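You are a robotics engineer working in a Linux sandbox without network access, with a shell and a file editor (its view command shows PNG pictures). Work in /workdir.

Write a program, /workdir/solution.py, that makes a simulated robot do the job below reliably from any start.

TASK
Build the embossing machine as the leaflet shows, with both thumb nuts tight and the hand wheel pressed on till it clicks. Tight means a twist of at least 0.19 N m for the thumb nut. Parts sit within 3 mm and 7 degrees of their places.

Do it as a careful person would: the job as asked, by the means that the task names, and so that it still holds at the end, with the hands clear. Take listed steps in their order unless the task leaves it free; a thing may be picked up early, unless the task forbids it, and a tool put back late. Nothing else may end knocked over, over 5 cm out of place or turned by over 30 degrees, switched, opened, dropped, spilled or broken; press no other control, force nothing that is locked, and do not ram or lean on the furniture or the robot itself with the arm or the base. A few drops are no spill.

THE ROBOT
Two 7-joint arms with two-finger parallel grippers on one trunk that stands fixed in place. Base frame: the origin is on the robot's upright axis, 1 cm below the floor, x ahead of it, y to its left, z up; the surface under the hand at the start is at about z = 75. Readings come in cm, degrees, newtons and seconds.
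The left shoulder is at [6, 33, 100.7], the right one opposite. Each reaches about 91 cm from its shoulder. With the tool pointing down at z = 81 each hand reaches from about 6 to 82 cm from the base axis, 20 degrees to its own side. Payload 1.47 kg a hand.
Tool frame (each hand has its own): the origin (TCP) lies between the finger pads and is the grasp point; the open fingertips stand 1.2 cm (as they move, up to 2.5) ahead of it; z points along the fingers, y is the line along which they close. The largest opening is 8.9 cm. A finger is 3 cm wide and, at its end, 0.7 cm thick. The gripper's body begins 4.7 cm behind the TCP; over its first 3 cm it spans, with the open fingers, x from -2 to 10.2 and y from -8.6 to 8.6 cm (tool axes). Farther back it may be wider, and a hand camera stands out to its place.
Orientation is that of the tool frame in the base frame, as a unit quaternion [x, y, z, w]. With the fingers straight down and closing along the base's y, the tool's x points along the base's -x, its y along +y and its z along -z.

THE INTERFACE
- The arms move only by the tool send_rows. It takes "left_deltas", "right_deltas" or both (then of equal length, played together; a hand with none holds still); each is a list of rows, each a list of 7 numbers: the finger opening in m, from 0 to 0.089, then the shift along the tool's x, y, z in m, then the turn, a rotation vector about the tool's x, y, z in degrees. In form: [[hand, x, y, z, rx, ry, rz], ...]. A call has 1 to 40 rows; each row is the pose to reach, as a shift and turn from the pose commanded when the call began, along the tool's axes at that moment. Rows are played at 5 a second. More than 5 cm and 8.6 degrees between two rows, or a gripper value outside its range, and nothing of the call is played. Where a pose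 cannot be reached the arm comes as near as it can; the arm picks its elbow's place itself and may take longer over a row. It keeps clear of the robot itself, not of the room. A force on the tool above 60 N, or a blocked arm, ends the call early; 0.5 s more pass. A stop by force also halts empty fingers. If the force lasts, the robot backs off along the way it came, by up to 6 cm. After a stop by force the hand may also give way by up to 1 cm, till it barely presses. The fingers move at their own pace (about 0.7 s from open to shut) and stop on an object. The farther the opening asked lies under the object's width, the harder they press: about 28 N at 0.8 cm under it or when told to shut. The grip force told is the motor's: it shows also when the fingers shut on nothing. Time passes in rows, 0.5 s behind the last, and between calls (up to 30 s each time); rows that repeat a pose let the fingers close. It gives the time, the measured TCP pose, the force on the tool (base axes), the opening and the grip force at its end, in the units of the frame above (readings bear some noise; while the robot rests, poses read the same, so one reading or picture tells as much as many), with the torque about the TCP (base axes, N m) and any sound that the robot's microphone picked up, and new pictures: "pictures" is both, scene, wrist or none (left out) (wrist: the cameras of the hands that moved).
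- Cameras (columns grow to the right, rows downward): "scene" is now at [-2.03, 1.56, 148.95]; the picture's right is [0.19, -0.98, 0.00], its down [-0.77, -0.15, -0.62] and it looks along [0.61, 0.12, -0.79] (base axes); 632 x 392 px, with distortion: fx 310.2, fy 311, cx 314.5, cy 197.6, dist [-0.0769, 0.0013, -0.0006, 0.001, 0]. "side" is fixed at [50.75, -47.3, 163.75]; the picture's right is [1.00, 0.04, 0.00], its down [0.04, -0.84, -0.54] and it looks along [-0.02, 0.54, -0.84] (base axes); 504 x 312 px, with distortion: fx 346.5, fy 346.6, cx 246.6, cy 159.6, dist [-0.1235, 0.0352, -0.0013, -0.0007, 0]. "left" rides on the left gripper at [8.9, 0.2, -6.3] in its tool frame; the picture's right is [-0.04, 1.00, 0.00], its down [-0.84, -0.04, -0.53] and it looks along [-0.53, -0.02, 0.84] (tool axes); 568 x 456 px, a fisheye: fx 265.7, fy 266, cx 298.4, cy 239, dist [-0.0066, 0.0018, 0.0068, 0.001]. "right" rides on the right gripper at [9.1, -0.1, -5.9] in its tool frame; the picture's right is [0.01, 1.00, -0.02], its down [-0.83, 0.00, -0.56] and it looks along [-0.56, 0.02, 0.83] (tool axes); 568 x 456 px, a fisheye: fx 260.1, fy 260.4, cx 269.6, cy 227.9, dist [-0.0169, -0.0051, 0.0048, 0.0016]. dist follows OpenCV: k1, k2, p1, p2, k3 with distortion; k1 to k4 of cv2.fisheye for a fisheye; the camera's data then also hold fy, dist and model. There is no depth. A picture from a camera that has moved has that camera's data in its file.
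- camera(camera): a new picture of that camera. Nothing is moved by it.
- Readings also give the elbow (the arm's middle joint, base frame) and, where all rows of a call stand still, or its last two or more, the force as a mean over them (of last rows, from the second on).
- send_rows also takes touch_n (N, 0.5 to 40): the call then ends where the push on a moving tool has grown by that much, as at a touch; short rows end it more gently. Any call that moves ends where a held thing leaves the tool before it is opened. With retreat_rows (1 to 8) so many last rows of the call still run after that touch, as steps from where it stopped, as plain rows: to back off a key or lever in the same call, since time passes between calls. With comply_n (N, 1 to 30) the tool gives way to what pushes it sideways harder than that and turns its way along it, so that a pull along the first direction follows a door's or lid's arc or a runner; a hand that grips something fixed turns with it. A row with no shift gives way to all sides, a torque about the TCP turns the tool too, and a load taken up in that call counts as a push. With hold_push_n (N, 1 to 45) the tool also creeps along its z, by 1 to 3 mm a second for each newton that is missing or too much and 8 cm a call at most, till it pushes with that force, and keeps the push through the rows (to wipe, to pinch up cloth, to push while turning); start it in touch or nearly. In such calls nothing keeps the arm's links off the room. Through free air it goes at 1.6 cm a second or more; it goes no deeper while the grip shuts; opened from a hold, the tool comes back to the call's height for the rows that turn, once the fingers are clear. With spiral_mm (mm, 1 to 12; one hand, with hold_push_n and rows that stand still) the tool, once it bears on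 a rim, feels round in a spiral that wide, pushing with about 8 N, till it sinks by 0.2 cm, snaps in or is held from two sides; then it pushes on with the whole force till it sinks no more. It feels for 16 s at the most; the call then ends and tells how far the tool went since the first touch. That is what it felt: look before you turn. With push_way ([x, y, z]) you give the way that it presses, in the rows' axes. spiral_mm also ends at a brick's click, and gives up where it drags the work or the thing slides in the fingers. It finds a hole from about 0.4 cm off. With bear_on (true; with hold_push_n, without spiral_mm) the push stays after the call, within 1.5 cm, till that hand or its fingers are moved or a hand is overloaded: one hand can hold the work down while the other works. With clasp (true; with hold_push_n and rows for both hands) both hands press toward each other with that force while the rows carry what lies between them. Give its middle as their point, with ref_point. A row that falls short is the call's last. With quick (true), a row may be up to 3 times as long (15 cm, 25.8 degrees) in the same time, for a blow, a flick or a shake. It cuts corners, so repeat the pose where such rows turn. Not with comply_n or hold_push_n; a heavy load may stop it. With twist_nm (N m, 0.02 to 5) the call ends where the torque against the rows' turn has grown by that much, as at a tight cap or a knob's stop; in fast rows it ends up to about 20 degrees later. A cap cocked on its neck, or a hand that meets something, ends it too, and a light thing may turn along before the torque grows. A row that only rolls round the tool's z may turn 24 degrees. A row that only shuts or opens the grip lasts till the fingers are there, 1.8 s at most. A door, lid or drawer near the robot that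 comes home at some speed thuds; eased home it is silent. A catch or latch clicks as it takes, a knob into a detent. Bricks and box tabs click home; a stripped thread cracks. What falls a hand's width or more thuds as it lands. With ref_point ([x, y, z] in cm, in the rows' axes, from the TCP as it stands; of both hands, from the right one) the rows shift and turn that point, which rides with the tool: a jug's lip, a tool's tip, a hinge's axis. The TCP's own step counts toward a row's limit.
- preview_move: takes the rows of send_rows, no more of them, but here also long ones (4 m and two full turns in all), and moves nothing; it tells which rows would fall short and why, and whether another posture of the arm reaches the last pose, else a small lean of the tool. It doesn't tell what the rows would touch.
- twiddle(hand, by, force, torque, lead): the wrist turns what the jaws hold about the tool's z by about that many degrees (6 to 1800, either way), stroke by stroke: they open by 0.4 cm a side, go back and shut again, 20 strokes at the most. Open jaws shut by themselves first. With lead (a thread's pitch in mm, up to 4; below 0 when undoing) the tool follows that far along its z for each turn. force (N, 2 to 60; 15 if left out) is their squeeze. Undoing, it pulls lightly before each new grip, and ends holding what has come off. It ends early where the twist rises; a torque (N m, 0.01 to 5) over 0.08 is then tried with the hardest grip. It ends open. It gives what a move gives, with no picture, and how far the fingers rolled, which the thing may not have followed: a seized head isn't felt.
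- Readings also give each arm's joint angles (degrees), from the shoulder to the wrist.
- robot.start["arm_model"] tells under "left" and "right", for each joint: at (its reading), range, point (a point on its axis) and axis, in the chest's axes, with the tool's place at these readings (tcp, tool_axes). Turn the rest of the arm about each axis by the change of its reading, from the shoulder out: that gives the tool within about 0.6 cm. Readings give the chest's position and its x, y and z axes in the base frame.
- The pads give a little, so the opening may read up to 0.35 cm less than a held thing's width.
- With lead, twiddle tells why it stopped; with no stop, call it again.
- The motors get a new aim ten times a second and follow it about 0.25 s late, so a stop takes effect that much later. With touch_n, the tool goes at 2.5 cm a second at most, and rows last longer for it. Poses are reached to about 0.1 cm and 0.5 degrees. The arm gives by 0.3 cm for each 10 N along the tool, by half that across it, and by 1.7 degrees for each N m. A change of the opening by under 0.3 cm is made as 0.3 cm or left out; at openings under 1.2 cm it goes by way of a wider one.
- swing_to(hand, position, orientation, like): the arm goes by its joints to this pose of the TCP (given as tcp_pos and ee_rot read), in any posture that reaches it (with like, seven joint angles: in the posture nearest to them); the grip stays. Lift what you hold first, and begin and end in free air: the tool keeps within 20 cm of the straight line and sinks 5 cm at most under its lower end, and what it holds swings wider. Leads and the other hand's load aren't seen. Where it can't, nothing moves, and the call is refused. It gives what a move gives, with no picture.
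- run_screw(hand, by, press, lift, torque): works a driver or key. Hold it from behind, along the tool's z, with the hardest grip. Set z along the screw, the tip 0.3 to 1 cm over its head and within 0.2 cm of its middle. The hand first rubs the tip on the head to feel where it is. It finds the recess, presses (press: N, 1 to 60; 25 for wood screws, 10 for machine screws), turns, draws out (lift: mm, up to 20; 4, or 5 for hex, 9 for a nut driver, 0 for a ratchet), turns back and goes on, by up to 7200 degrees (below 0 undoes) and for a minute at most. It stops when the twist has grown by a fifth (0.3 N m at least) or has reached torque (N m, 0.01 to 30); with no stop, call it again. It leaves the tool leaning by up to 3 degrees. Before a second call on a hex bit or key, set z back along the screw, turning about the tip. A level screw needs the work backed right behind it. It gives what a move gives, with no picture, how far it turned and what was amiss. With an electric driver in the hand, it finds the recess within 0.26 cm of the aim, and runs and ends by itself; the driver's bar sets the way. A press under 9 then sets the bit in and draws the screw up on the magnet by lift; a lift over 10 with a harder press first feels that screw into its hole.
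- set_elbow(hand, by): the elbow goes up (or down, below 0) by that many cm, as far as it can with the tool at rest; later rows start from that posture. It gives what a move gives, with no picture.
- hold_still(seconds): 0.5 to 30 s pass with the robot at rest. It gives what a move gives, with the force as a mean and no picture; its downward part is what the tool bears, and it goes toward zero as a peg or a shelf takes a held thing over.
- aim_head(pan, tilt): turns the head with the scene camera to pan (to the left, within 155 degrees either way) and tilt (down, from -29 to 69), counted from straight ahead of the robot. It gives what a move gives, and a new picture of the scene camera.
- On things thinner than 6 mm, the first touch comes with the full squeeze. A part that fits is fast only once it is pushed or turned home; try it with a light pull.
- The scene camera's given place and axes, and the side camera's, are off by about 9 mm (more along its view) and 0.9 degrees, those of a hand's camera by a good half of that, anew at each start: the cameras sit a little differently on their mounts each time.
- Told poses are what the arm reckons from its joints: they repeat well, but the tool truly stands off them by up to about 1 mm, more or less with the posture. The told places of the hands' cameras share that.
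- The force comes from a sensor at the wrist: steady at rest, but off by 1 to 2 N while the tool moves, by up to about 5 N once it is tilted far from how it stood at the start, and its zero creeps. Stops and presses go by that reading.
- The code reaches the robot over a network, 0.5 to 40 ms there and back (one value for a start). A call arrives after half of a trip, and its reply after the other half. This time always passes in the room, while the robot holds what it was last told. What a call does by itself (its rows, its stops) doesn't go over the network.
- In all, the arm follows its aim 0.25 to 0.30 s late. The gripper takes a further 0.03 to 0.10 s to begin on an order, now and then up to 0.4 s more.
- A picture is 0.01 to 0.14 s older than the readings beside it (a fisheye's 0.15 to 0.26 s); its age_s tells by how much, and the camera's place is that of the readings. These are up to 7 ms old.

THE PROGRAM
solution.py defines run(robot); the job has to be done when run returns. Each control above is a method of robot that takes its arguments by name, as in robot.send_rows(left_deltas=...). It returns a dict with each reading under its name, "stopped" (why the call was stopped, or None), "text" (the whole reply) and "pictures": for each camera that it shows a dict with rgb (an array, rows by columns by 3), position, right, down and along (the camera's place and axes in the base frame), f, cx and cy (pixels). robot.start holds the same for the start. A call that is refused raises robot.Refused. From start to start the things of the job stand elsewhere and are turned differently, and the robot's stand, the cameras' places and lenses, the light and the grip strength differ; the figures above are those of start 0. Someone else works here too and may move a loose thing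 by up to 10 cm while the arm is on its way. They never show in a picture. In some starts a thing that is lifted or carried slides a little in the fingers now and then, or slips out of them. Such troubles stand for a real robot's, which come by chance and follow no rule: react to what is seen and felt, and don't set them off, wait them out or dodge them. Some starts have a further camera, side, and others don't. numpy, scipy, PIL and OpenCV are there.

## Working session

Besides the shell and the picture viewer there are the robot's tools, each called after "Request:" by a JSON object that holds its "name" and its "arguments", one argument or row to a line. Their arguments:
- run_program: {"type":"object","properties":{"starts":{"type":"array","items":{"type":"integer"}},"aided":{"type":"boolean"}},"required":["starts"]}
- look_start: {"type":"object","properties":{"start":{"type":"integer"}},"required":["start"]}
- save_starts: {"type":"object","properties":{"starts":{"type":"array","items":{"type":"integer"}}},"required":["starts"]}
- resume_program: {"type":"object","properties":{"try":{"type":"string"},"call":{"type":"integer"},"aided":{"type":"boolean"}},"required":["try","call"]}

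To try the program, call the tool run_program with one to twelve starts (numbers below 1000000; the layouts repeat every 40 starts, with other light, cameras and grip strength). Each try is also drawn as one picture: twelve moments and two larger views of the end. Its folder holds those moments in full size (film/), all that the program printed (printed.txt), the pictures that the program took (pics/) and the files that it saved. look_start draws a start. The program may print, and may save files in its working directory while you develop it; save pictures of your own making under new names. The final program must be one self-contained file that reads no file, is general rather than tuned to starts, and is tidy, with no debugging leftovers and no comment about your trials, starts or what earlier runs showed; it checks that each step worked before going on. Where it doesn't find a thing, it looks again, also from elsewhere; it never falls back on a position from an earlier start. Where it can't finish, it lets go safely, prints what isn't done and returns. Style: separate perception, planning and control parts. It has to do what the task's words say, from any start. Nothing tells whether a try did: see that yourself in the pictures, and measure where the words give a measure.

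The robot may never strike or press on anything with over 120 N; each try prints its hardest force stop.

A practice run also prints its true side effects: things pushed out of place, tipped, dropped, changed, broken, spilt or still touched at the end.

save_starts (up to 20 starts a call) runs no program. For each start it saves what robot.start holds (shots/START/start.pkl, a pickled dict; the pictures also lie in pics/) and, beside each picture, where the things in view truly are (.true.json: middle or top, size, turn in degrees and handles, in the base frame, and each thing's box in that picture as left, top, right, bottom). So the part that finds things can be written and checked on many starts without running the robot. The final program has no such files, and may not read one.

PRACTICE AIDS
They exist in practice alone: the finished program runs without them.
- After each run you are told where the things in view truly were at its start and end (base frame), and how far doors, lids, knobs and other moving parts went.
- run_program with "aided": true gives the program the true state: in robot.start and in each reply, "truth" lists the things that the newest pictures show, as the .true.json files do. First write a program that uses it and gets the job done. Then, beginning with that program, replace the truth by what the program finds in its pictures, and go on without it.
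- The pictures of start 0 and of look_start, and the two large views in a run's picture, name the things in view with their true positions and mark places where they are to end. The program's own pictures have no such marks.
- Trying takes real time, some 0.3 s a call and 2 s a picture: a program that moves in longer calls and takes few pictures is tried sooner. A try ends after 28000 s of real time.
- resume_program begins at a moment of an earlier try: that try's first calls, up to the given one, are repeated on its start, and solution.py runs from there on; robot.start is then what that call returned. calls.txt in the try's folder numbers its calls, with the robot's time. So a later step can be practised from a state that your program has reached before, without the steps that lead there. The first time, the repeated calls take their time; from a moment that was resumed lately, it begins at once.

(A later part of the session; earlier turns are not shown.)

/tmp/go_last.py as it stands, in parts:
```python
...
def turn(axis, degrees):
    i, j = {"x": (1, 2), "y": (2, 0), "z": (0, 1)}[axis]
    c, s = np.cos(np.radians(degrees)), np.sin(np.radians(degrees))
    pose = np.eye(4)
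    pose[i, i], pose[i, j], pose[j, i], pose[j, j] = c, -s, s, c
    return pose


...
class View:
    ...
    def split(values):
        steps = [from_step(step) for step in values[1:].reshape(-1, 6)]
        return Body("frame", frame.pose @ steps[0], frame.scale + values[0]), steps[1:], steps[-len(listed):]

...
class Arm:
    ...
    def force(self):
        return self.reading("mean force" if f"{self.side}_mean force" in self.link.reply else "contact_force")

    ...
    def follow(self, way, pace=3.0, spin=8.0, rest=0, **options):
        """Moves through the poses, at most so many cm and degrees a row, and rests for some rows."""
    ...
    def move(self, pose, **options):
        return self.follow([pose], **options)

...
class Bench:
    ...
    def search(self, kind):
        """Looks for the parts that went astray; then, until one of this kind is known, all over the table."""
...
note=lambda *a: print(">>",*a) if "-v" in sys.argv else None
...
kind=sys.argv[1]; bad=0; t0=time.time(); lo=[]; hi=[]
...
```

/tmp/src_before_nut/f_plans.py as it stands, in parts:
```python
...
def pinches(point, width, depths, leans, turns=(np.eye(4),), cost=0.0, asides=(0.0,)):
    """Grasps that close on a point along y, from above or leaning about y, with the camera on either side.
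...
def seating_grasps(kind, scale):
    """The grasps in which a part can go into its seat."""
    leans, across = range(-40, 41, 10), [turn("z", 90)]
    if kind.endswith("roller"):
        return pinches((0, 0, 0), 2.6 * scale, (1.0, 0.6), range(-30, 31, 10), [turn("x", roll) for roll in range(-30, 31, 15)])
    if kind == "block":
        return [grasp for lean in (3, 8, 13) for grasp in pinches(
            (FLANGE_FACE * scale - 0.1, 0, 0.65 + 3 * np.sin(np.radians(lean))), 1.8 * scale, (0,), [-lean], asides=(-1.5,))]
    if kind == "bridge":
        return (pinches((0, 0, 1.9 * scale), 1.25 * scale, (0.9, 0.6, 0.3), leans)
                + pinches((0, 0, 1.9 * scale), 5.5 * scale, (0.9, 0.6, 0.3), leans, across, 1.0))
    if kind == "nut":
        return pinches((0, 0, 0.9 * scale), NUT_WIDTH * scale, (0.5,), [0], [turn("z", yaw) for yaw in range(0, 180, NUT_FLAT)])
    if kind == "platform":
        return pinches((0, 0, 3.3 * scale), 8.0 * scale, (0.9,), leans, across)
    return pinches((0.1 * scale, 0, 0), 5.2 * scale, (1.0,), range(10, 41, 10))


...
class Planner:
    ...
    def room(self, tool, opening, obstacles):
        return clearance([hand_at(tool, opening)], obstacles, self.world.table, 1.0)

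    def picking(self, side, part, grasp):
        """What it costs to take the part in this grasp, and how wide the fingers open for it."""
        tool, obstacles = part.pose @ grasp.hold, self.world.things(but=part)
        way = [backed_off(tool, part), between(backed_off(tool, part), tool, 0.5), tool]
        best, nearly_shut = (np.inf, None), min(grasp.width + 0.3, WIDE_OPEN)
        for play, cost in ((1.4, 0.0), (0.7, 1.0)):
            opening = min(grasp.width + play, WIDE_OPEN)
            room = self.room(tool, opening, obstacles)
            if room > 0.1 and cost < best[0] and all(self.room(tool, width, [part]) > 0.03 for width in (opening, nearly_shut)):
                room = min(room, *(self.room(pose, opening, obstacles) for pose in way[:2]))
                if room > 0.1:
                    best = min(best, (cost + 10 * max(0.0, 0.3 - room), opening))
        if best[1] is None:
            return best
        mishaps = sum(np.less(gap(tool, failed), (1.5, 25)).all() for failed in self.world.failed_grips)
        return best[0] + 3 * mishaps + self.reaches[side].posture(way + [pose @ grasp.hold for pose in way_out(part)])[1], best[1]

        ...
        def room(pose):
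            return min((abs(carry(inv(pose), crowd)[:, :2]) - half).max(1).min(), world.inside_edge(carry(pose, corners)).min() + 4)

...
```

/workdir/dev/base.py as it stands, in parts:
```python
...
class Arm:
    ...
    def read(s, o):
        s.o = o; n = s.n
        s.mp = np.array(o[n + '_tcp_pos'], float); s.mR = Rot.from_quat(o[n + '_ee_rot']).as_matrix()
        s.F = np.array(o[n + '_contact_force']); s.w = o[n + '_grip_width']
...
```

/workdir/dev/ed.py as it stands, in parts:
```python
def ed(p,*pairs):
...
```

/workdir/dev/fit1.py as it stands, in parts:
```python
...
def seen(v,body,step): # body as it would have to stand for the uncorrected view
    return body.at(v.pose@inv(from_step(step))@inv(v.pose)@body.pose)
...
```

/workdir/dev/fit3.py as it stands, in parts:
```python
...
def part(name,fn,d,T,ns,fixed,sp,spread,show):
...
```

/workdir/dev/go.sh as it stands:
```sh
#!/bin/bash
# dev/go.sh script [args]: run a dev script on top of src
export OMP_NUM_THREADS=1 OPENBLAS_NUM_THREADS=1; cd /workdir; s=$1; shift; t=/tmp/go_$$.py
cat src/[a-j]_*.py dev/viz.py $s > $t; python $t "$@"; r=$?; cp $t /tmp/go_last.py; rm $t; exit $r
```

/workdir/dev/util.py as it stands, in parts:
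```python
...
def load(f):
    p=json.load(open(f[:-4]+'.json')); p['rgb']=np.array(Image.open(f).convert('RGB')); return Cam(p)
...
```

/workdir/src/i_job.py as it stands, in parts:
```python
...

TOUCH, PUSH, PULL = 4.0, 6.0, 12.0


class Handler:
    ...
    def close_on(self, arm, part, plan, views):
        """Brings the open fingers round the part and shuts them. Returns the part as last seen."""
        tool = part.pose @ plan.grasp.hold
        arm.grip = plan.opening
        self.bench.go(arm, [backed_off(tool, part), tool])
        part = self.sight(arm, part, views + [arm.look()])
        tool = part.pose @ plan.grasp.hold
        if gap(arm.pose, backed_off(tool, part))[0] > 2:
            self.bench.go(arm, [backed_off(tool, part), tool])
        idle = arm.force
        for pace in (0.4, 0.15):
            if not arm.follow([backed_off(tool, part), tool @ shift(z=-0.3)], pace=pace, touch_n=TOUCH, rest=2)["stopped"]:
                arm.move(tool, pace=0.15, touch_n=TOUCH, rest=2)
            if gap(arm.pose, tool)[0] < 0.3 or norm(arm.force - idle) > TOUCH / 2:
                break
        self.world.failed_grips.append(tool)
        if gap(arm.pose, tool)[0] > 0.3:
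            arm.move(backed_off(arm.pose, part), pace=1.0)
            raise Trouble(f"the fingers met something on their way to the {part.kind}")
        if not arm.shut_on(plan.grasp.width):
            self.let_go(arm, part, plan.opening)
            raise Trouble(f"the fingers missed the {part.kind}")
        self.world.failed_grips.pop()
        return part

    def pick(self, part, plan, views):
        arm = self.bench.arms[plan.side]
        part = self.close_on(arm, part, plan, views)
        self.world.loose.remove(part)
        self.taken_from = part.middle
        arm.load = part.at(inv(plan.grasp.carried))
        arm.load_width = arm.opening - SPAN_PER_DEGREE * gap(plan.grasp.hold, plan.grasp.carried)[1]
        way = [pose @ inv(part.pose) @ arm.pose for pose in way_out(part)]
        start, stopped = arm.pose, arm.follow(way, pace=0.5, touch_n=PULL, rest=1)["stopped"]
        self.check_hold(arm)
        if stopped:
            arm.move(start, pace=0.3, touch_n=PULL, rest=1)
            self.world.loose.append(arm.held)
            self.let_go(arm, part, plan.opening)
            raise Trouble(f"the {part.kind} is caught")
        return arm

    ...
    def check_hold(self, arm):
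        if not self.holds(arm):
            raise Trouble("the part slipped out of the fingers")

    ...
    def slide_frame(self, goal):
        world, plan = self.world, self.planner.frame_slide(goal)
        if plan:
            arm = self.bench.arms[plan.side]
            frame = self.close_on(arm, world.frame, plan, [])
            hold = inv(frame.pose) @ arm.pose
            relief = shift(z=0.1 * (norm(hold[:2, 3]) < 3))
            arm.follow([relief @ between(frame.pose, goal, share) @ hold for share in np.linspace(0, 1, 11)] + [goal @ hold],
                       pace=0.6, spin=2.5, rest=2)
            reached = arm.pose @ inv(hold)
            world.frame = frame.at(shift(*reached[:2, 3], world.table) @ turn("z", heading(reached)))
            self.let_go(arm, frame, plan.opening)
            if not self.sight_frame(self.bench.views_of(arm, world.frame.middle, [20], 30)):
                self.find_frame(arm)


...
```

View /workdir/runs/040_start52/film.png

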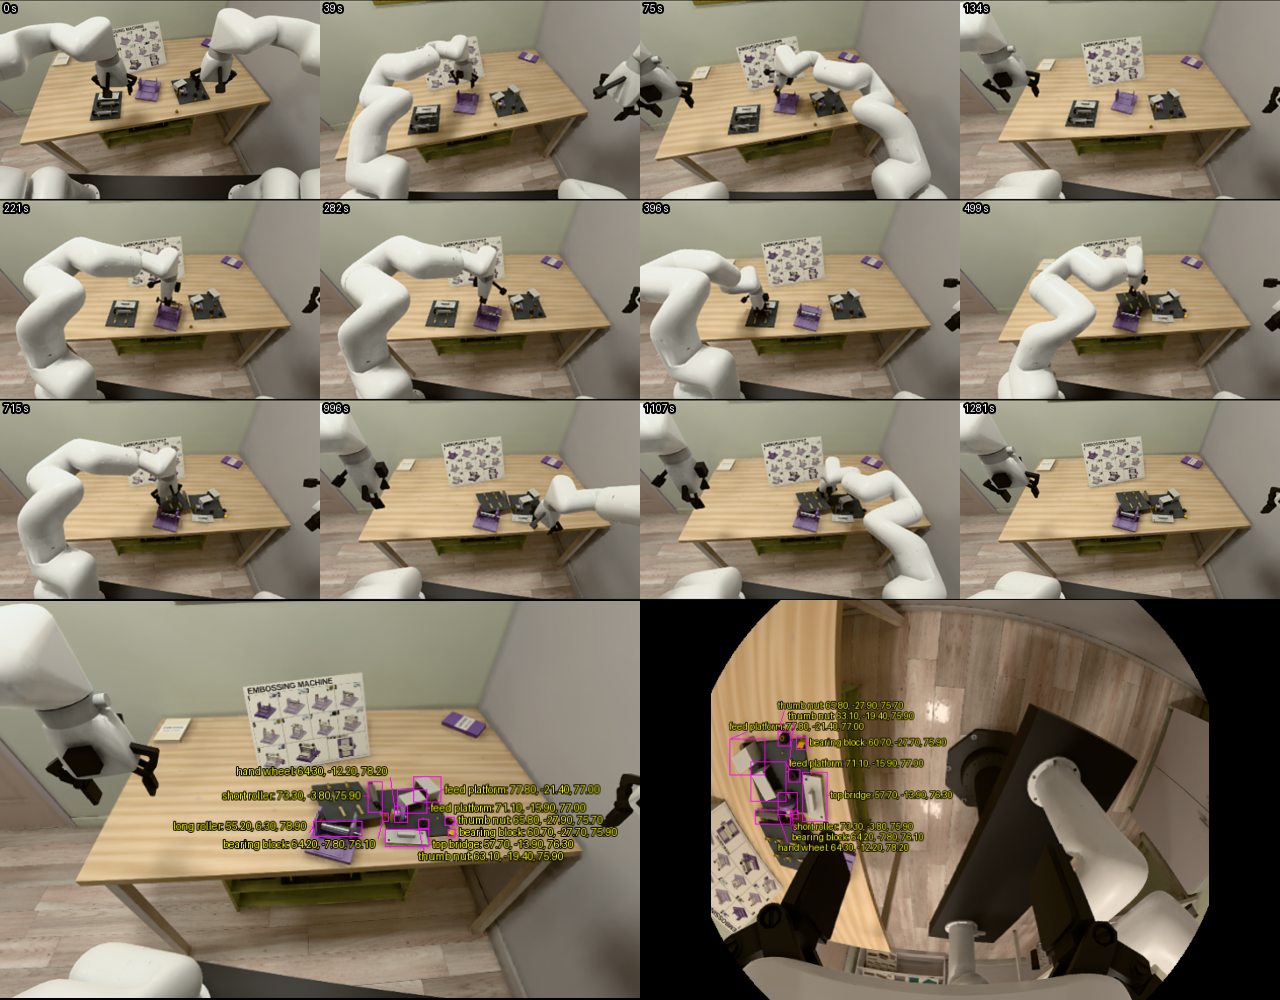

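```bash
cd /workdir && sed -n '88,93p;204,214p' runs/040_start52/log.txt | cut -c1-230; cat dev/ov.py; dev/go.sh dev/ov.py 040_start52 "[$(sed -n '195,216p' runs/040_start52/log.txt | grep -o 'view [0-9]*' | cut -d' ' -f2 | tr '\n' ',')]" 2 600 nodots; grep -h "sight short roller" runs/0[234]*/log.txt | grep -v "tilt 9[01]\|tilt 89" | head; grep -l "sight short roller.*tilt 8[0-7]" runs/*/log.txt
```

```text
#74 t=210.5 send_rows left n=12 {'touch_n': 4.0} p=[48.64, 33.83, 78.88] F=[0.3, -0.07, 0.36] M=[-0.02, 0.03, 0.01] w=3.88/0.1 q=[0, 11, -1, 137, 0, 34, 94] 
#75 t=211.8 send_rows left n=4 {'touch_n': 4.0} p=[48.6, 33.84, 78.62] F=[0.13, -0.24, 0.48] M=[0.05, -0.01, 0.01] w=3.88/0.0 q=[0, 11, -1, 137, 0, 33, 96] 
#76 t=213.2 send_rows left n=2 {} p=[48.61, 33.84, 78.62] F=[0.3, -0.29, 0.64] M=[0.0, 0.0, 0.0] w=2.42/28.5 q=[0, 11, -1, 137, 0, 33, 96] 
#77 t=215.1 send_rows left n=7 {'touch_n': 12.0} p=[48.64, 33.81, 81.11] F=[0.1, -0.3, -1.8] M=[0.03, 0.02, 0.01] w=2.42/28.0 q=[0, 8, -1, 136, 0, 38, 96] 
#78 t=220.7 send_rows left n=24 {} p=[55.83, 6.87, 90.18] F=[0.27, -0.27, -1.67] M=[0.03, 0.03, 0.01] w=2.42/27.9 q=[18, 21, 11, 101, -4, 58, 112] 
#79 t=221.7 hold_still right n=0 {'seconds': 0.5} p=[32.01, -42.05, 111.95] F=[0.33, 0.01, -0.89] M=[-0.01, 0.07, 0.0] w=8.89/0.0 q=[-10, -38, -6, 125, -3, 93, 69] 
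#158 t=391.2 send_rows left n=9 {} p=[55.22, 33.72, 81.77] F=[0.19, -0.5, 0.13] M=[0.06, -0.01, 0.02] w=3.81/0.0 q=[1, 18, -4, 121, 10, 44, 83] 
#159 t=392.2 hold_still right n=0 {'seconds': 0.5} p=[32.0, -42.03, 111.99] F=[0.11, 0.4, -0.87] M=[-0.05, 0.02, 0.0] w=2.48/0.0 q=[-19, -38, 0, 125, 0, 93, -43] 
#160 t=None camera left n=0 {'camera': 'left'} view 36 ['taken']
>> sight short roller 0.5 0.49 [-0.01  0.03  0.   -0.04  0.01 -0.38] true-est [-0.02 -0.01  0.09] yaw 25.7 tilt 85
#161 t=395.8 send_rows left n=12 {'touch_n': 4.0} p=[55.1, 33.38, 78.73] F=[0.05, -0.28, 0.4] M=[0.06, -0.02, 0.02] w=3.81/0.1 q=[1, 21, -3, 121, 11, 40, 82] 
#162 t=397.3 send_rows left n=5 {'touch_n': 4.0} p=[55.21, 33.32, 78.39] F=[0.17, -0.28, 0.4] M=[0.05, 0.03, 0.02] w=3.81/0.1 q=[1, 22, -3, 122, 12, 39, 82] 
#163 t=403.0 send_rows left n=2 {} p=[55.25, 33.32, 78.41] F=[1.38, -0.06, 0.47] M=[0.01, -0.15, 0.04] w=2.69/28.0 q=[1, 22, -3, 122, 12, 39, 82] 
#164 t=404.8 send_rows left n=6 {'touch_n': 12.0} p=[55.2, 33.29, 80.71] F=[0.2, -0.5, -5.0] M=[0.04, 0.07, 0.01] w=2.62/27.6 q=[1, 19, -4, 121, 11, 43, 83] 
#165 t=410.3 send_rows left n=24 {} p=[55.93, 6.89, 90.19] F=[0.15, -0.47, -5.13] M=[0.0, 0.06, 0.01] w=2.62/27.8 q=[22, 21, 6, 100, -2, 59, 110] 
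#166 t=411.3 hold_still right n=0 {'seconds': 0.5} p=[32.03, -42.0, 111.99] F=[0.07, 0.73, -0.67] M=[-0.11, 0.02, 0.0] w=2.48/0.1 q=[-19, -38, 0, 125, 0, 93, -43] 
#167 t=None camera left n=0 {'camera': 'left'} view 37 ['taken']
# dev/go.sh dev/ov.py run idx [cols size]: logged views with the state known at the next view drawn in
R=records(sys.argv[1]); idx=eval(sys.argv[2]); cols=int(sys.argv[3]) if len(sys.argv)>3 else 3; size=int(sys.argv[4]) if len(sys.argv)>4 else 560; ims=[]
for i in idx:
    v=mkview(R[i]); st=R[i]['state']; bs=[]
    if st:
        w=unpack(st); bs=w.things()
        if v.tool is not None and st['arms'][v.tag]['load']: l=Body(*st['arms'][v.tag]['load']); bs=[l.at(v.tool@l.pose)]+bs
    im=np.ascontiguousarray(draw(v,bs,size,focus='all',dots=len(sys.argv)<6)[size//10:-size//10]); cv2.putText(im,str(i),(5,20),0,.7,(0,255,0),2); ims.append(im)
save(tile(ims,cols))
>> sight short roller 0.53 0.37 [-0.07  0.03  0.01  0.   -0.    0.04] true-est [-0.03 -0.05  0.19] yaw 25.4 tilt 85
>> sight short roller 0.52 0.54 [ 0.01 -0.   -0.   -0.    0.   -0.01] true-est [-0.04 -0.05  0.19] yaw 25.4 tilt 85
>> sight short roller 0.52 0.58 [-0.1  -0.05 -0.02 -1.32 -1.83  0.4 ] true-est [-0.04  0.01  0.09] yaw 25.3 tilt 85
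>> sight short roller 0.5 0.49 [-0.01  0.03  0.   -0.04  0.01 -0.38] true-est [-0.02 -0.01  0.09] yaw 25.7 tilt 85
runs/026_start12/log.txt
runs/040_start52/log.txt
```

View /workdir/dev/m.png

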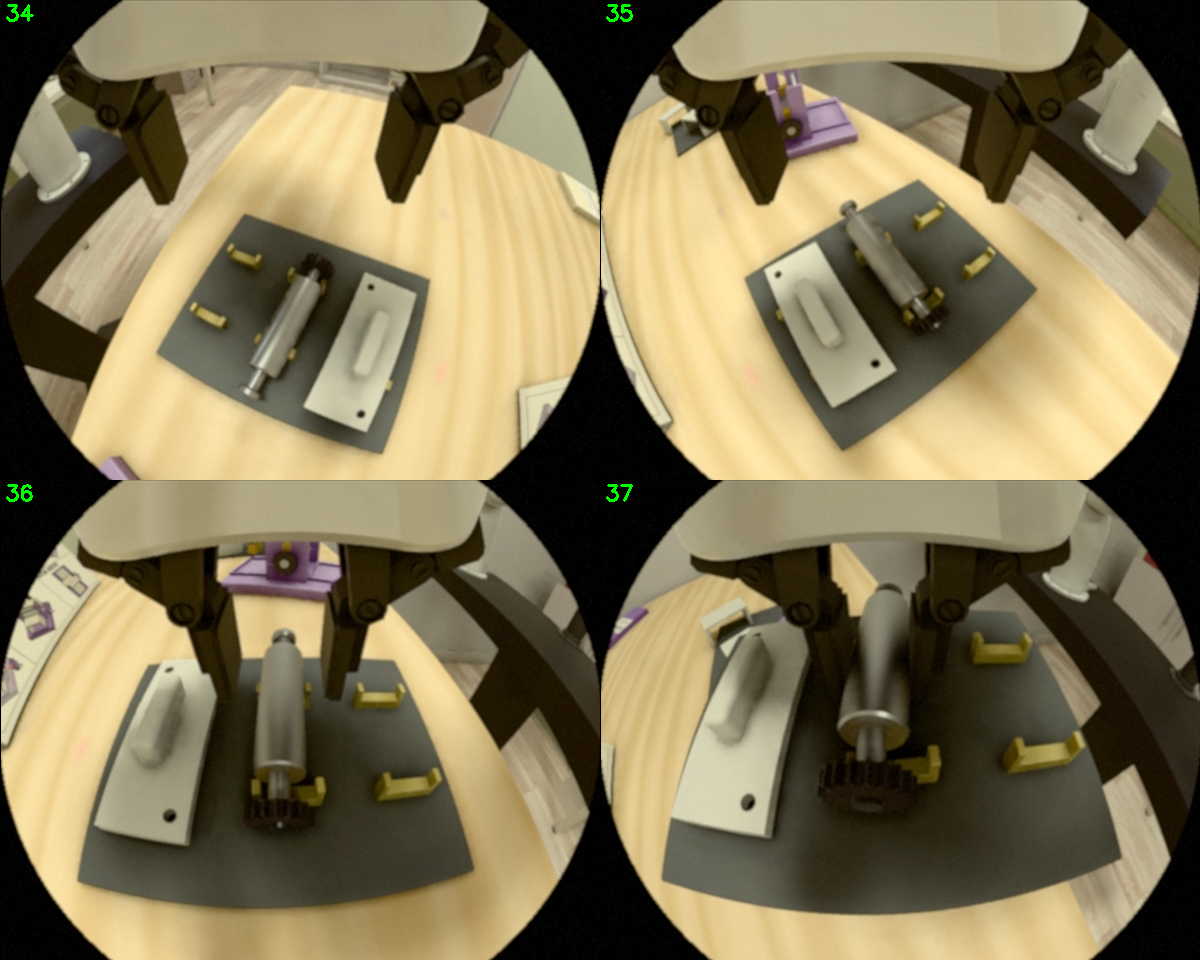

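```bash
cd /workdir && cat src/g_arm.py | sed -n 1,152p; cat > dev/lifts.py <<'EOF'
import re,glob,numpy as np,pickle
D={}
for f in sorted(glob.glob('runs/0[234]*/log.txt')):
    L=open(f).read().split('\n'); kind=None
    try: s=pickle.load(open(glob.glob(f[:-7]+'state_*.pkl')[0],'rb'))['frame'][2]
    except Exception: continue
    for i,l in enumerate(L):
        m=re.match(r'>> sight ([a-z ]+) \d',l)
        if m: kind=m.group(1); at=i
        if "'touch_n': 12.0" in l and kind and i-at<7 and 'n=2 {}' in L[i-1]:
            F=[np.array(eval(re.search(r'F=(\[.*?\])',x).group(1))) for x in L[i-2:i+1]]; w=float(re.search(r'w=([\d.]+)',l).group(1))
            D.setdefault(kind,[]).append((F[0][2]-F[2][2],w/s,f[5:-8]))
for k,v in D.items():
    a=np.array([x[:2] for x in v]); print(k,len(v),np.percentile(a[:,0],[0,5,50,95]).round(2),[(round(x[0],1),x[2]) for x in sorted(v)[-3:]],'width',np.percentile(a[:,1],[0,5,50,95,100]).round(2))
EOF
python dev/lifts.py
```

```text
# =====================================================================================================
# Control: the arms
# =====================================================================================================

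class Trouble(Exception):
    """A step did not go as it should."""


class Link:
    """The robot's controls, keeping the latest readings."""

    def __init__(self, robot):
        self.robot, self.reply, self.clicked = robot, robot.start, False

    def call(self, control, **arguments):
        try:
            reply = getattr(self.robot, control)(**arguments)
        except self.robot.Refused as refusal:
            raise Trouble(f"{control} was refused: {refusal}") from refusal
        if "left_tcp_pos" in reply:
            self.reply = reply
        self.clicked |= any(sound in str(reply.get("heard")) for sound in ("snap", "click"))
        return reply

    def persist(self, title, step, attempts, seconds=900):
        """Tries a step until it goes without trouble, so often and so long at most. Returns whether it did."""
        deadline = self.reply["time"] + seconds
        for _ in range(attempts):
            try:
                step()
                return True
            except Trouble as trouble:
                note('TROUBLE', trouble)
                print(f"{title}: {trouble}")
            if self.reply["time"] > deadline:
                break
        return False


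class Arm:
    """One arm with its gripper and camera."""

    def __init__(self, link, side):
        self.link, self.side = link, side
        chest = shift(*link.reply["chest position"])
        chest[:3, :3] = np.array(link.reply["chest axes"]).T
        self.reach = Reach(link.robot.start["arm_model"][side], chest)
        self.grip = min(self.opening, WIDE_OPEN)
        self.mount_error = np.eye(4)
        self.load, self.load_width = None, 0.0

    def reading(self, name):
        return np.array(self.link.reply[f"{self.side}_{name}"], float)

    @property
    def pose(self):
        pose = shift(*self.reading("tcp_pos"))
        pose[:3, :3] = Rotation.from_quat(self.reading("ee_rot")).as_matrix()
        return pose

    @property
    def joints(self):
        return self.reading("joint angles")

    @property
    def opening(self):
        return float(self.reading("grip_width"))

    @property
    def force(self):
        return self.reading("mean force" if f"{self.side}_mean force" in self.link.reply else "contact_force")

    @property
    def twist(self):
        """The torque against a forward roll of the tool."""
        return -self.reading("ft_torque") @ self.pose[:3, 2]

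    @property
    def held(self):
        """The load, which is kept in the tool's axes, at its place in the room."""
        return self.load.at(self.pose @ self.load.pose)

    def roll_left(self, sense):
        """How far the wrist can still roll about the tool's z, forward (1) or back (-1)."""
        return self.reach.limits[6, 1] - 18 - sense * self.reach.roll_sense * self.joints[6]

    def rows(self, poses):
        steps = [to_step(inv(self.pose) @ pose) for pose in poses]
        return [[min(self.grip / 100, 0.089), *(step[:3] / 100).tolist(), *step[3:].tolist()] for step in steps]

    def send(self, poses, **options):
        return self.link.call("send_rows", **{f"{self.side}_deltas": self.rows(poses)}, **options)

    def follow(self, way, pace=3.0, spin=8.0, rest=0, **options):
        """Moves through the poses, at most so many cm and degrees a row, and rests for some rows."""
        poses = [self.pose]
        for goal in way:
            start, (distance, angle) = poses[-1], gap(poses[-1], goal)
            count = int(max(distance / pace, angle / spin)) + 1
            poses += [between(start, goal, (k + 1) / count) for k in range(count)]
        poses = poses[1:] + poses[-1:] * rest
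        for first in range(0, len(poses), 40):
            distance, angle = gap(self.pose, poses[first])
            if distance > 4.9 or angle > max(spin, 8.0) + 0.5:
                break
            if self.send(poses[first:first + 40], **options)["stopped"]:
                break
        return self.link.reply

    def move(self, pose, **options):
        return self.follow([pose], **options)

    def roll(self, angle, spin, wait=0, **options):
        """Rolls about the tool's z by at most so many degrees a row, after waiting for some rows."""
        angles = np.r_[np.zeros(wait), np.linspace(0, angle, int(np.ceil(abs(angle) / spin)) + 1)[1:], angle]
        return self.send([self.pose @ turn("z", angle) for angle in angles], **options)

        self.grip = float(np.clip(opening, 0.0, WIDE_OPEN))
        return self.send([self.pose] * 2)

    def shut_on(self, width):
        """Grips a thing of that width with the full force. Returns whether it is between the fingers."""
        self.set_grip(width - 1.4)
        return -0.5 < self.opening - width < 0.33

    def swing(self, pose, posture):
        return self.link.call("swing_to", hand=self.side, position=pose[:3, 3].tolist(), like=posture.tolist(),
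                              orientation=Rotation.from_matrix(pose[:3, :3]).as_quat().tolist())

    def travel(self, pose, posture, room, lowest):
        """Goes through free air to the pose, and arrives in about that posture."""
        way = plan_way(self.reach, self.pose, self.joints, pose, posture, room, lowest)
        if way is None:
            raise Trouble(f"the {self.side} arm finds no free way")
        reply = self.follow(way, rest=2)
        distance, angle = gap(self.pose, pose)
        if not reply["stopped"] and (distance > 0.5 or angle > 2 or abs(self.joints - posture)[[2, 6]].max() > 15):
            reply = self.swing(pose, posture)
        distance, angle = gap(self.pose, pose)
        if reply["stopped"] or distance > 1 or angle > 4:
            raise Trouble(f"the {self.side} arm did not arrive: {reply['stopped'] or 'it fell short'}")

    def look(self):
        """A picture of the hand's camera. It is older than its readings, so the arm comes to rest first."""
        self.link.call("hold_still", seconds=0.5)
        picture = self.link.call("camera", camera=self.side)["pictures"][self.side]
        view = View(picture, self.pose, self.opening, self.mount_error)
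        view.riders += [self.held] if self.load else []
        return view


nut 142 [-0.32 -0.06  0.27  0.57] [(np.float64(0.8), '033_start59'), (np.float64(0.9), '033_start59'), (np.float64(1.3), '032_start22')] width [2.46 2.48 2.62 2.7  2.75]
long roller 62 [1.07 1.22 2.   3.23] [(np.float64(3.3), '026_start4'), (np.float64(3.3), '026_start17'), (np.float64(3.4), '040_start100')] width [2.5  2.53 2.56 2.59 2.6 ]
block 336 [-0.16  0.03  0.4   0.77] [(np.float64(2.2), '026_start13'), (np.float64(2.4), '026_start22'), (np.float64(3.9), '024_start26')] width [0.88 1.35 1.8  1.83 2.05]
short roller 62 [0.82 1.18 2.   2.87] [(np.float64(3.0), '033_start59'), (np.float64(3.2), '026_start17'), (np.float64(5.4), '040_start52')] width [2.49 2.53 2.56 2.59 2.78]
bridge 61 [0.12 0.36 0.7  1.13] [(np.float64(1.3), '026_start17'), (np.float64(1.3), '024_start11'), (np.float64(3.0), '025_start26')] width [0.34 1.37 1.41 5.62 5.64]
platform 125 [-0.25  0.1   0.48  0.87] [(np.float64(0.9), '032_start35'), (np.float64(1.0), '032_start7'), (np.float64(1.0), '027_start25')] width [4.97 7.22 8.   8.05 8.06]
wheel 72 [-0.11  0.09  0.38  0.69] [(np.float64(0.7), '032_start32'), (np.float64(0.8), '030_start7'), (np.float64(0.9), '040_start51')] width [5.06 5.13 5.17 5.2  5.22]
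```

```bash
cd /workdir && PYTHONPATH=dev python - <<'EOF'
from ed import ed
ed('f_plans.py','''        return pinches((0, 0, 0), 2.6 * scale, (1.0, 0.6), range(-30, 31, 10), [turn("x", roll) for roll in range(-30, 31, 15)])
''','''        rolls = [turn("x", roll) for roll in range(-30, 31, 15)]
        return pinches((0, 0, 0), 2.6 * scale, (1.0, 0.6), range(-30, 31, 10), rolls, asides=(0.0, -1.0, 1.0))
''',
'''                room = min(room, *(self.room(pose, opening, obstacles) for pose in way[:2]))
''','''                room = min(room, self.room(tool, nearly_shut, obstacles), *(self.room(pose, opening, obstacles) for pose in way[:2]))
''')
ed('i_job.py','TOUCH, PUSH, PULL = 4.0, 6.0, 12.0\n','TOUCH, PUSH, PULL = 4.0, 6.0, 12.0\nHEAVIEST_ROLLER, HEAVIEST_FITTING = 4.2, 2.4\n',
'''shuts them. Returns the part as last seen."""''','''shuts them. Returns the part as last seen, and the free hand's force."""''',
'''        self.world.failed_grips.pop()
        return part
''','''        self.world.failed_grips.pop()
        return part, idle
''',
'        part = self.close_on(arm, part, plan, views)\n','        part, idle = self.close_on(arm, part, plan, views)\n',
'''        start, stopped = arm.pose, arm.follow(way, pace=0.5, touch_n=PULL, rest=1)["stopped"]
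        self.check_hold(arm)
        if stopped:
            arm.move(start, pace=0.3, touch_n=PULL, rest=1)
''','''        start, stopped = arm.pose, arm.follow(way, pace=0.5, touch_n=PULL, rest=2)["stopped"]
        self.check_hold(arm)
        note('weight', part.kind, round((idle - arm.force)[2], 2))
        if stopped or (idle - arm.force)[2] > (HEAVIEST_ROLLER if part.kind.endswith("roller") else HEAVIEST_FITTING):
            arm.move(start, pace=0.3, touch_n=PULL, rest=1)
            self.world.failed_grips.append(start)
''',
'frame = self.close_on(arm, world.frame, plan, [])\n','frame = self.close_on(arm, world.frame, plan, [])[0]\n')
EOF
grep -n "def hand_at" -B22 -A6 src/b_shapes.py | tail -32; grep -n "def clearance" -A14 src/*.py; grep -n ">>\|=====" runs/040_start54/log.txt | awk '/thumb nut at the wheel end call/{f=1} f' | grep -v "> frame\|stroke\|lower" | cut -c1-190 | head -90
```

```text
src/e_reach.py:106:def clearance(movers, obstacles, floor=-np.inf, enough=3.0):
src/e_reach.py-107-    """The least distance of the movers from the obstacles and the floor, up to what is enough."""
src/e_reach.py-108-    least = enough
src/e_reach.py-109-    for mover in movers:
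src/e_reach.py-110-        probes = mover.probes
src/e_reach.py-111-        least = min(least, probes[:, 2].min() - floor)
src/e_reach.py-112-        for obstacle in obstacles:
src/e_reach.py-113-            if norm(mover.middle - obstacle.middle) > mover.radius + obstacle.radius + enough:
src/e_reach.py-114-                continue
src/e_reach.py-115-            close = probes[norm(probes - obstacle.middle, axis=1) < obstacle.radius + max(least, 0) + 3]
src/e_reach.py-116-            distances = obstacle.distance(close) if len(close) else np.array([np.inf])
src/e_reach.py-117-            if distances.min() < max(least, 0) + 3:
src/e_reach.py-118-                least = min(least, distances.min(), mover.distance(obstacle.probes).min())
src/e_reach.py-119-    return least
src/e_reach.py-120-
594:>> ===== thumb nut at the wheel end call 467 cpu 117
601:>> sight nut 0.78 0.78 [-0.15 -0.31 -0.02  0.    0.    0.  ] true-est [ 0.01 -0.03  0.03] yaw 44.3 tilt 0
606:>> sight nut 0.39 0.0 [-0.01  0.01  0.01  0.    0.   -0.  ] true-est [-2.86 -1.18  0.02] yaw 44.3 tilt 0
607:>> TROUBLE the nut is not where it was
608:>> ===== thumb nut at the wheel end call 477 cpu 118
619:>> found nut [(0.78, 0, [70.6, -6.3, 75.6])]
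627:>> sight nut 0.72 0.82 [ 0.05  0.03  0.11 -0.31  0.1   0.  ] true-est [ 0.01 -0.08  0.03] yaw -43.4 tilt 0
631:>> sight nut 0.72 0.75 [ 0.01 -0.03  0.   -0.    0.    0.  ] true-est [-0.02 -0.08  0.02] yaw -43.4 tilt 0
640:>> load 0.82 [0. 0. 0. 0. 0. 0.] true-est [ 0.08 -0.02  0.12] yaw -42.8 tilt 0
645:>> load 0.76 [0. 0. 0. 0. 0. 0.] true-est [ 0.04 -0.    0.09] yaw -43.4 tilt 0
648:>> ===== thumb nut at the wheel end hover call 509 cpu 122
657:>> sits 0.88 [ 0.03 -0.    0.7 ] [-0.17 -1.28 -0.26] true-est [ 0.02 -0.05  0.81] yaw -42.9 tilt 0
675:>> TROUBLE the fingers missed the nut
676:>> ===== thumb nut at the wheel end call 530 cpu 123
680:>> sits 0.0 [0.08 0.   0.03] [-0.5   0.44 -0.02] true-est [2.03 0.09 0.81] yaw 43.7 tilt 0
689:>> sits 0.0 [-0.    0.07  0.07] [-0.54  0.2  -0.03] true-est [2.08 0.09 0.81] yaw 43.8 tilt 0
702:>> found nut [(0.9, 0, [51.5, 17.9, 85.3])]
709:>> sight nut 0.88 0.79 [ 0.05  0.01  0.01  0.    0.   -0.  ] true-est [-0.02 -0.02  0.1 ] yaw 23.5 tilt 0
710:>> TROUBLE there is no way to take the thumb nut at the wheel end to its place
711:>> ===== thumb nut at the wheel end call 557 cpu 136
726:>> sits 0.77 [-0.   -0.    0.69] [ 0.36 -0.24 -0.26] true-est [-0.03  0.06  0.83] yaw 43.7 tilt 0
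812:>> twist 9.0 -0.0 [ 0.01  0.    0.   -0.01  0.01  0.01  0.01 -0.01  0.    0.01 -0.01 -0.    0.01  0.    0.01  0.02 -0.01  0.01  0.01  0.02  0.01] 134 0.01 2.61
931:>> twist 9.0 -0.01 [-0.02  0.22  0.12  0.3   0.1   0.13  0.18  0.34  0.23  0.42] 105 0.03 2.52
942:>> sits 0.81 [ 0.06 -0.    0.12] [-0.23 -0.27  0.71] true-est [-0.07  0.11  0.15] yaw 29.6 tilt 0
943:>> ===== rear feed platform call 758 cpu 144
965:>> sight platform 0.81 0.9 [-0.23  0.3  -0.12 -0.01 -0.97  0.1 ] true-est [-0.04  0.01  0.17] yaw 0.1 tilt 0
969:>> sight platform 0.81 0.8 [-0.    0.    0.   -0.    0.   -0.03] true-est [-0.05  0.01  0.17] yaw 0.1 tilt 0
974:>> tight way 1.23 1.48 1.23
979:>> load 0.75 [-0.02  0.03 -0.07 -0.    0.03 -0.03] true-est [-0.01 -0.03  0.1 ] yaw 0.6 tilt 1
984:>> load 0.63 [-0.01  0.14 -0.01  2.44  0.01 -0.  ] true-est [-0.05 -0.12  0.11] yaw 0.6 tilt 1
989:>> load 0.81 [-0.02 -0.08 -0.04 -3.69  0.01 -0.01] true-est [-0.07 -0.1   0.19] yaw 0.5 tilt 3
994:>> load 0.81 [-0.   -0.   -0.   -0.    0.01 -0.01] true-est [-0.06 -0.11  0.22] yaw 0.0 tilt 2
997:>> ===== rear feed platform hover call 798 cpu 150
1018:>> sits 0.92 [0.05 0.03 0.08] [ 0.13 -0.04  0.1 ] true-est [0.05 0.06 0.21] yaw 0.5 tilt 0
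1019:>> ===== front feed platform call 813 cpu 150
1020:>> tight way 1.41 1.43 3.0
1044:>> sight platform 0.75 0.79 [-0.33 -0.01  0.    0.    0.    0.3 ] true-est [0.04 0.01 0.05] yaw 0.0 tilt 0
1049:>> sight platform 0.66 0.66 [-0.   -0.01  0.    0.    0.   -0.22] true-est [ 0.14 -0.01  0.05] yaw 0.2 tilt 0
1054:>> tight way 1.09 2.43 1.21
1058:>> load 0.54 [-0.01 -0.12 -0.02 -0.    0.    0.01] true-est [ 0.01 -0.07  0.07] yaw 0.6 tilt 1
1063:>> load 0.89 [ 0.    0.03 -0.06 -0.   -0.    0.02] true-est [-0.06 -0.    0.14] yaw 0.9 tilt 1
1066:>> ===== front feed platform hover call 849 cpu 155
1075:>> sits 1.0 [-0.01 -0.    0.09] [ 0.79 -0.1   0.43] true-est [-0.02  0.03  0.21] yaw -0.0 tilt 0
1076:>> ===== hand wheel call 855 cpu 155
1101:>> sight wheel 0.73 0.78 [ 0.29 -0.39 -0.16 -0.36  4.93  0.98] true-est [-0.02  0.09  0.08] yaw 11.0 tilt 97
1107:>> sight wheel 0.72 0.76 [-0.01  0.01  0.06 -0.13 -0.26 -0.09] true-est [-0.02  0.08  0.02] yaw 11.1 tilt 97
1115:>> load 0.73 [-0.03 -0.   -0.11  0.   -0.    0.  ] true-est [ 0.05 -0.04  0.04] yaw -1.1 tilt 51
1130:>> sight wheel 0.54 0.66 [-0.36 -0.47 -0.3   5.54 -1.92 -5.85] true-est [-0.12  0.09  0.45] yaw 17.7 tilt 50
1134:>> sight wheel 0.59 0.67 [0.19 0.08 0.23 1.54 0.   0.19] true-est [-0.09  0.09  0.14] yaw 17.5 tilt 50
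1142:>> load 0.81 [-0.09 -0.    0.02  0.01 -1.65  0.  ] true-est [-0.03  0.06  0.14] yaw -3.3 tilt 52
1154:>> sight wheel 0.75 0.75 [ -0.33   0.54   0.06 -12.13  -4.49   9.81] true-est [0.   0.11 0.15] yaw -32.1 tilt 49
1160:>> sight wheel 0.77 0.79 [-0.01 -0.01  0.01  0.06 -0.02  0.06] true-est [-0.    0.12  0.15] yaw -32.1 tilt 49
1168:>> load 0.73 [-0.03  0.06 -0.09 -0.   -0.   -0.  ] true-est [-0.04  0.07  0.1 ] yaw 44.0 tilt 52
1179:>> sight wheel 0.18 0.33 [-0.4  -1.38  0.32 -5.89  0.   -7.27] true-est [ 0.11 -0.   -0.01] yaw 3.9 tilt 49
1180:>> TROUBLE the wheel is not where it was
1181:>> ===== hand wheel call 946 cpu 178
1193:>> found wheel [(0.62, 46, [58.2, 7.4, 76.3])]
1201:>> sight wheel 0.77 0.7 [ 0.   -0.01 -0.    0.22  0.09  0.23] true-est [0.01 0.11 0.21] yaw 31.8 tilt 49
1205:>> sight wheel 0.75 0.71 [-0.01 -0.01  0.01  0.18  0.08  0.19] true-est [0.   0.12 0.21] yaw 31.5 tilt 49
1213:>> load 0.82 [ 0.04 -0.04 -0.02 -0.    2.3  -1.33] true-est [-0.09  0.03  0.11] yaw 42.2 tilt 52
1223:>> sight wheel 0.63 0.66 [-0.13  0.   -0.12 -1.89 -1.2  -0.83] true-est [-0.05  0.06  0.17] yaw 42.9 tilt 50
1228:>> sight wheel 0.65 0.71 [-0.01  0.01  0.01  0.08 -0.    0.1 ] true-est [-0.05  0.07  0.17] yaw 42.8 tilt 50
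1236:>> load 0.72 [-0.06  0.02  0.01 -0.   -1.12 -0.  ] true-est [-0.05  0.01  0.18] yaw 44.9 tilt 50
1247:>> sight wheel 0.58 0.55 [-0.29  0.29  0.03 -1.   -3.19  8.14] true-est [0.02 0.01 0.15] yaw 31.9 tilt 49
1251:>> sight wheel 0.55 0.56 [ 0.    0.01 -0.    0.24 -0.04  0.27] true-est [0.02 0.01 0.15] yaw 31.5 tilt 49
1260:>> load 0.77 [-0.03  0.01 -0.01 -0.   -0.   -0.02] true-est [-0.09  0.11  0.1 ] yaw 43.1 tilt 51
1271:>> sight wheel 0.64 0.63 [-0.19  0.22 -0.05 -2.89 -2.69  3.52] true-est [-0.1   0.06  0.15] yaw 32.2 tilt 49
1276:>> sight wheel 0.64 0.69 [-0.02  0.01  0.02  0.37 -0.04  0.42] true-est [-0.1   0.09  0.15] yaw 31.6 tilt 49
1285:>> load 0.75 [-0.05  0.   -0.05 -0.   -0.    0.03] true-est [-0.02  0.02  0.19] yaw 40.3 tilt 51
1295:>> sight wheel 0.25 0.31 [ -0.82   1.02   0.3   -4.9  -11.08   8.71] true-est [ 0.17 -0.38  0.28] yaw -10.9 tilt 49
1296:>> TROUBLE the wheel is not where it was
1297:>> ===== hand wheel call 1046 cpu 220
1308:>> found wheel [(0.66, 46, [57.9, 7.5, 76.3])]
1316:>> sight wheel 0.73 0.73 [ 0.01  0.03 -0.    0.15 -0.06  0.16] true-est [ 0.01 -0.    0.17] yaw -32.1 tilt 49
1320:>> sight wheel 0.73 0.74 [ 0.    0.    0.    0.04 -0.02  0.04] true-est [0.01 0.   0.17] yaw -32.2 tilt 49
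1328:>> load 0.7 [ 0.06  0.02 -0.02  0.    0.01 -0.02] true-est [-0.08  0.05  0.12] yaw -43.0 tilt 51
1338:>> sight wheel 0.58 0.52 [-0.14 -0.04 -0.17  2.   -1.53 -0.01] true-est [-0.07  0.03  0.21] yaw -43.1 tilt 50
1342:>> sight wheel 0.61 0.72 [ 0.02  0.   -0.01  0.05  0.    0.05] true-est [-0.06  0.05  0.21] yaw -43.2 tilt 50
1351:>> load 0.71 [-0.    0.02  0.   -0.    0.01 -0.02] true-est [-0.06  0.12  0.16] yaw 43.1 tilt 51
1362:>> sight wheel 0.28 0.44 [ -0.4   -1.59   0.38   1.25  -9.23 -13.01] true-est [ 0.05 -0.04 -0.05] yaw 8.3 tilt 49
1367:>> sight wheel 0.49 0.38 [ -0.25   0.    -0.05  -9.44  -1.45 -13.72] true-est [-0.03  0.07  0.16] yaw 27.6 tilt 49
1376:>> load 0.35 [ 0.    0.   -0.   -0.    0.   -0.01] true-est [-0.    0.11  0.19] yaw -44.9 tilt 54
1387:>> sight wheel 0.66 0.65 [-0.12  0.35 -0.13  8.51 -2.43  4.03] true-est [-0.01  0.02  0.17] yaw 32.0 tilt 49
1392:>> sight wheel 0.8 0.79 [ 0.01  0.    0.01 15.   -0.02  0.  ] true-est [-0.01  0.03  0.16] yaw 32.0 tilt 49
1401:>> load 0.79 [-0.02  0.02 -0.   -0.   -0.01 -0.01] true-est [0.   0.15 0.12] yaw 3.2 tilt 51
1412:>> sight wheel 0.76 0.72 [-0.19 -0.4  -0.04 10.43 -2.77 -6.84] true-est [-0.02  0.13  0.14] yaw 25.1 tilt 49
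1416:>> sight wheel 0.76 0.73 [-0.    0.01 -0.   -0.04 -0.01 -0.04] true-est [-0.01  0.14  0.14] yaw 25.1 tilt 49
1424:>> load 0.83 [-0.01 -0.01  0.03 -0.    1.2  -0.7 ] true-est [0.01 0.03 0.2 ] yaw 43.2 tilt 51
1428:>> TROUBLE there is no way to take the hand wheel to its place
1429:>> ===== hand wheel call 1160 cpu 270
```

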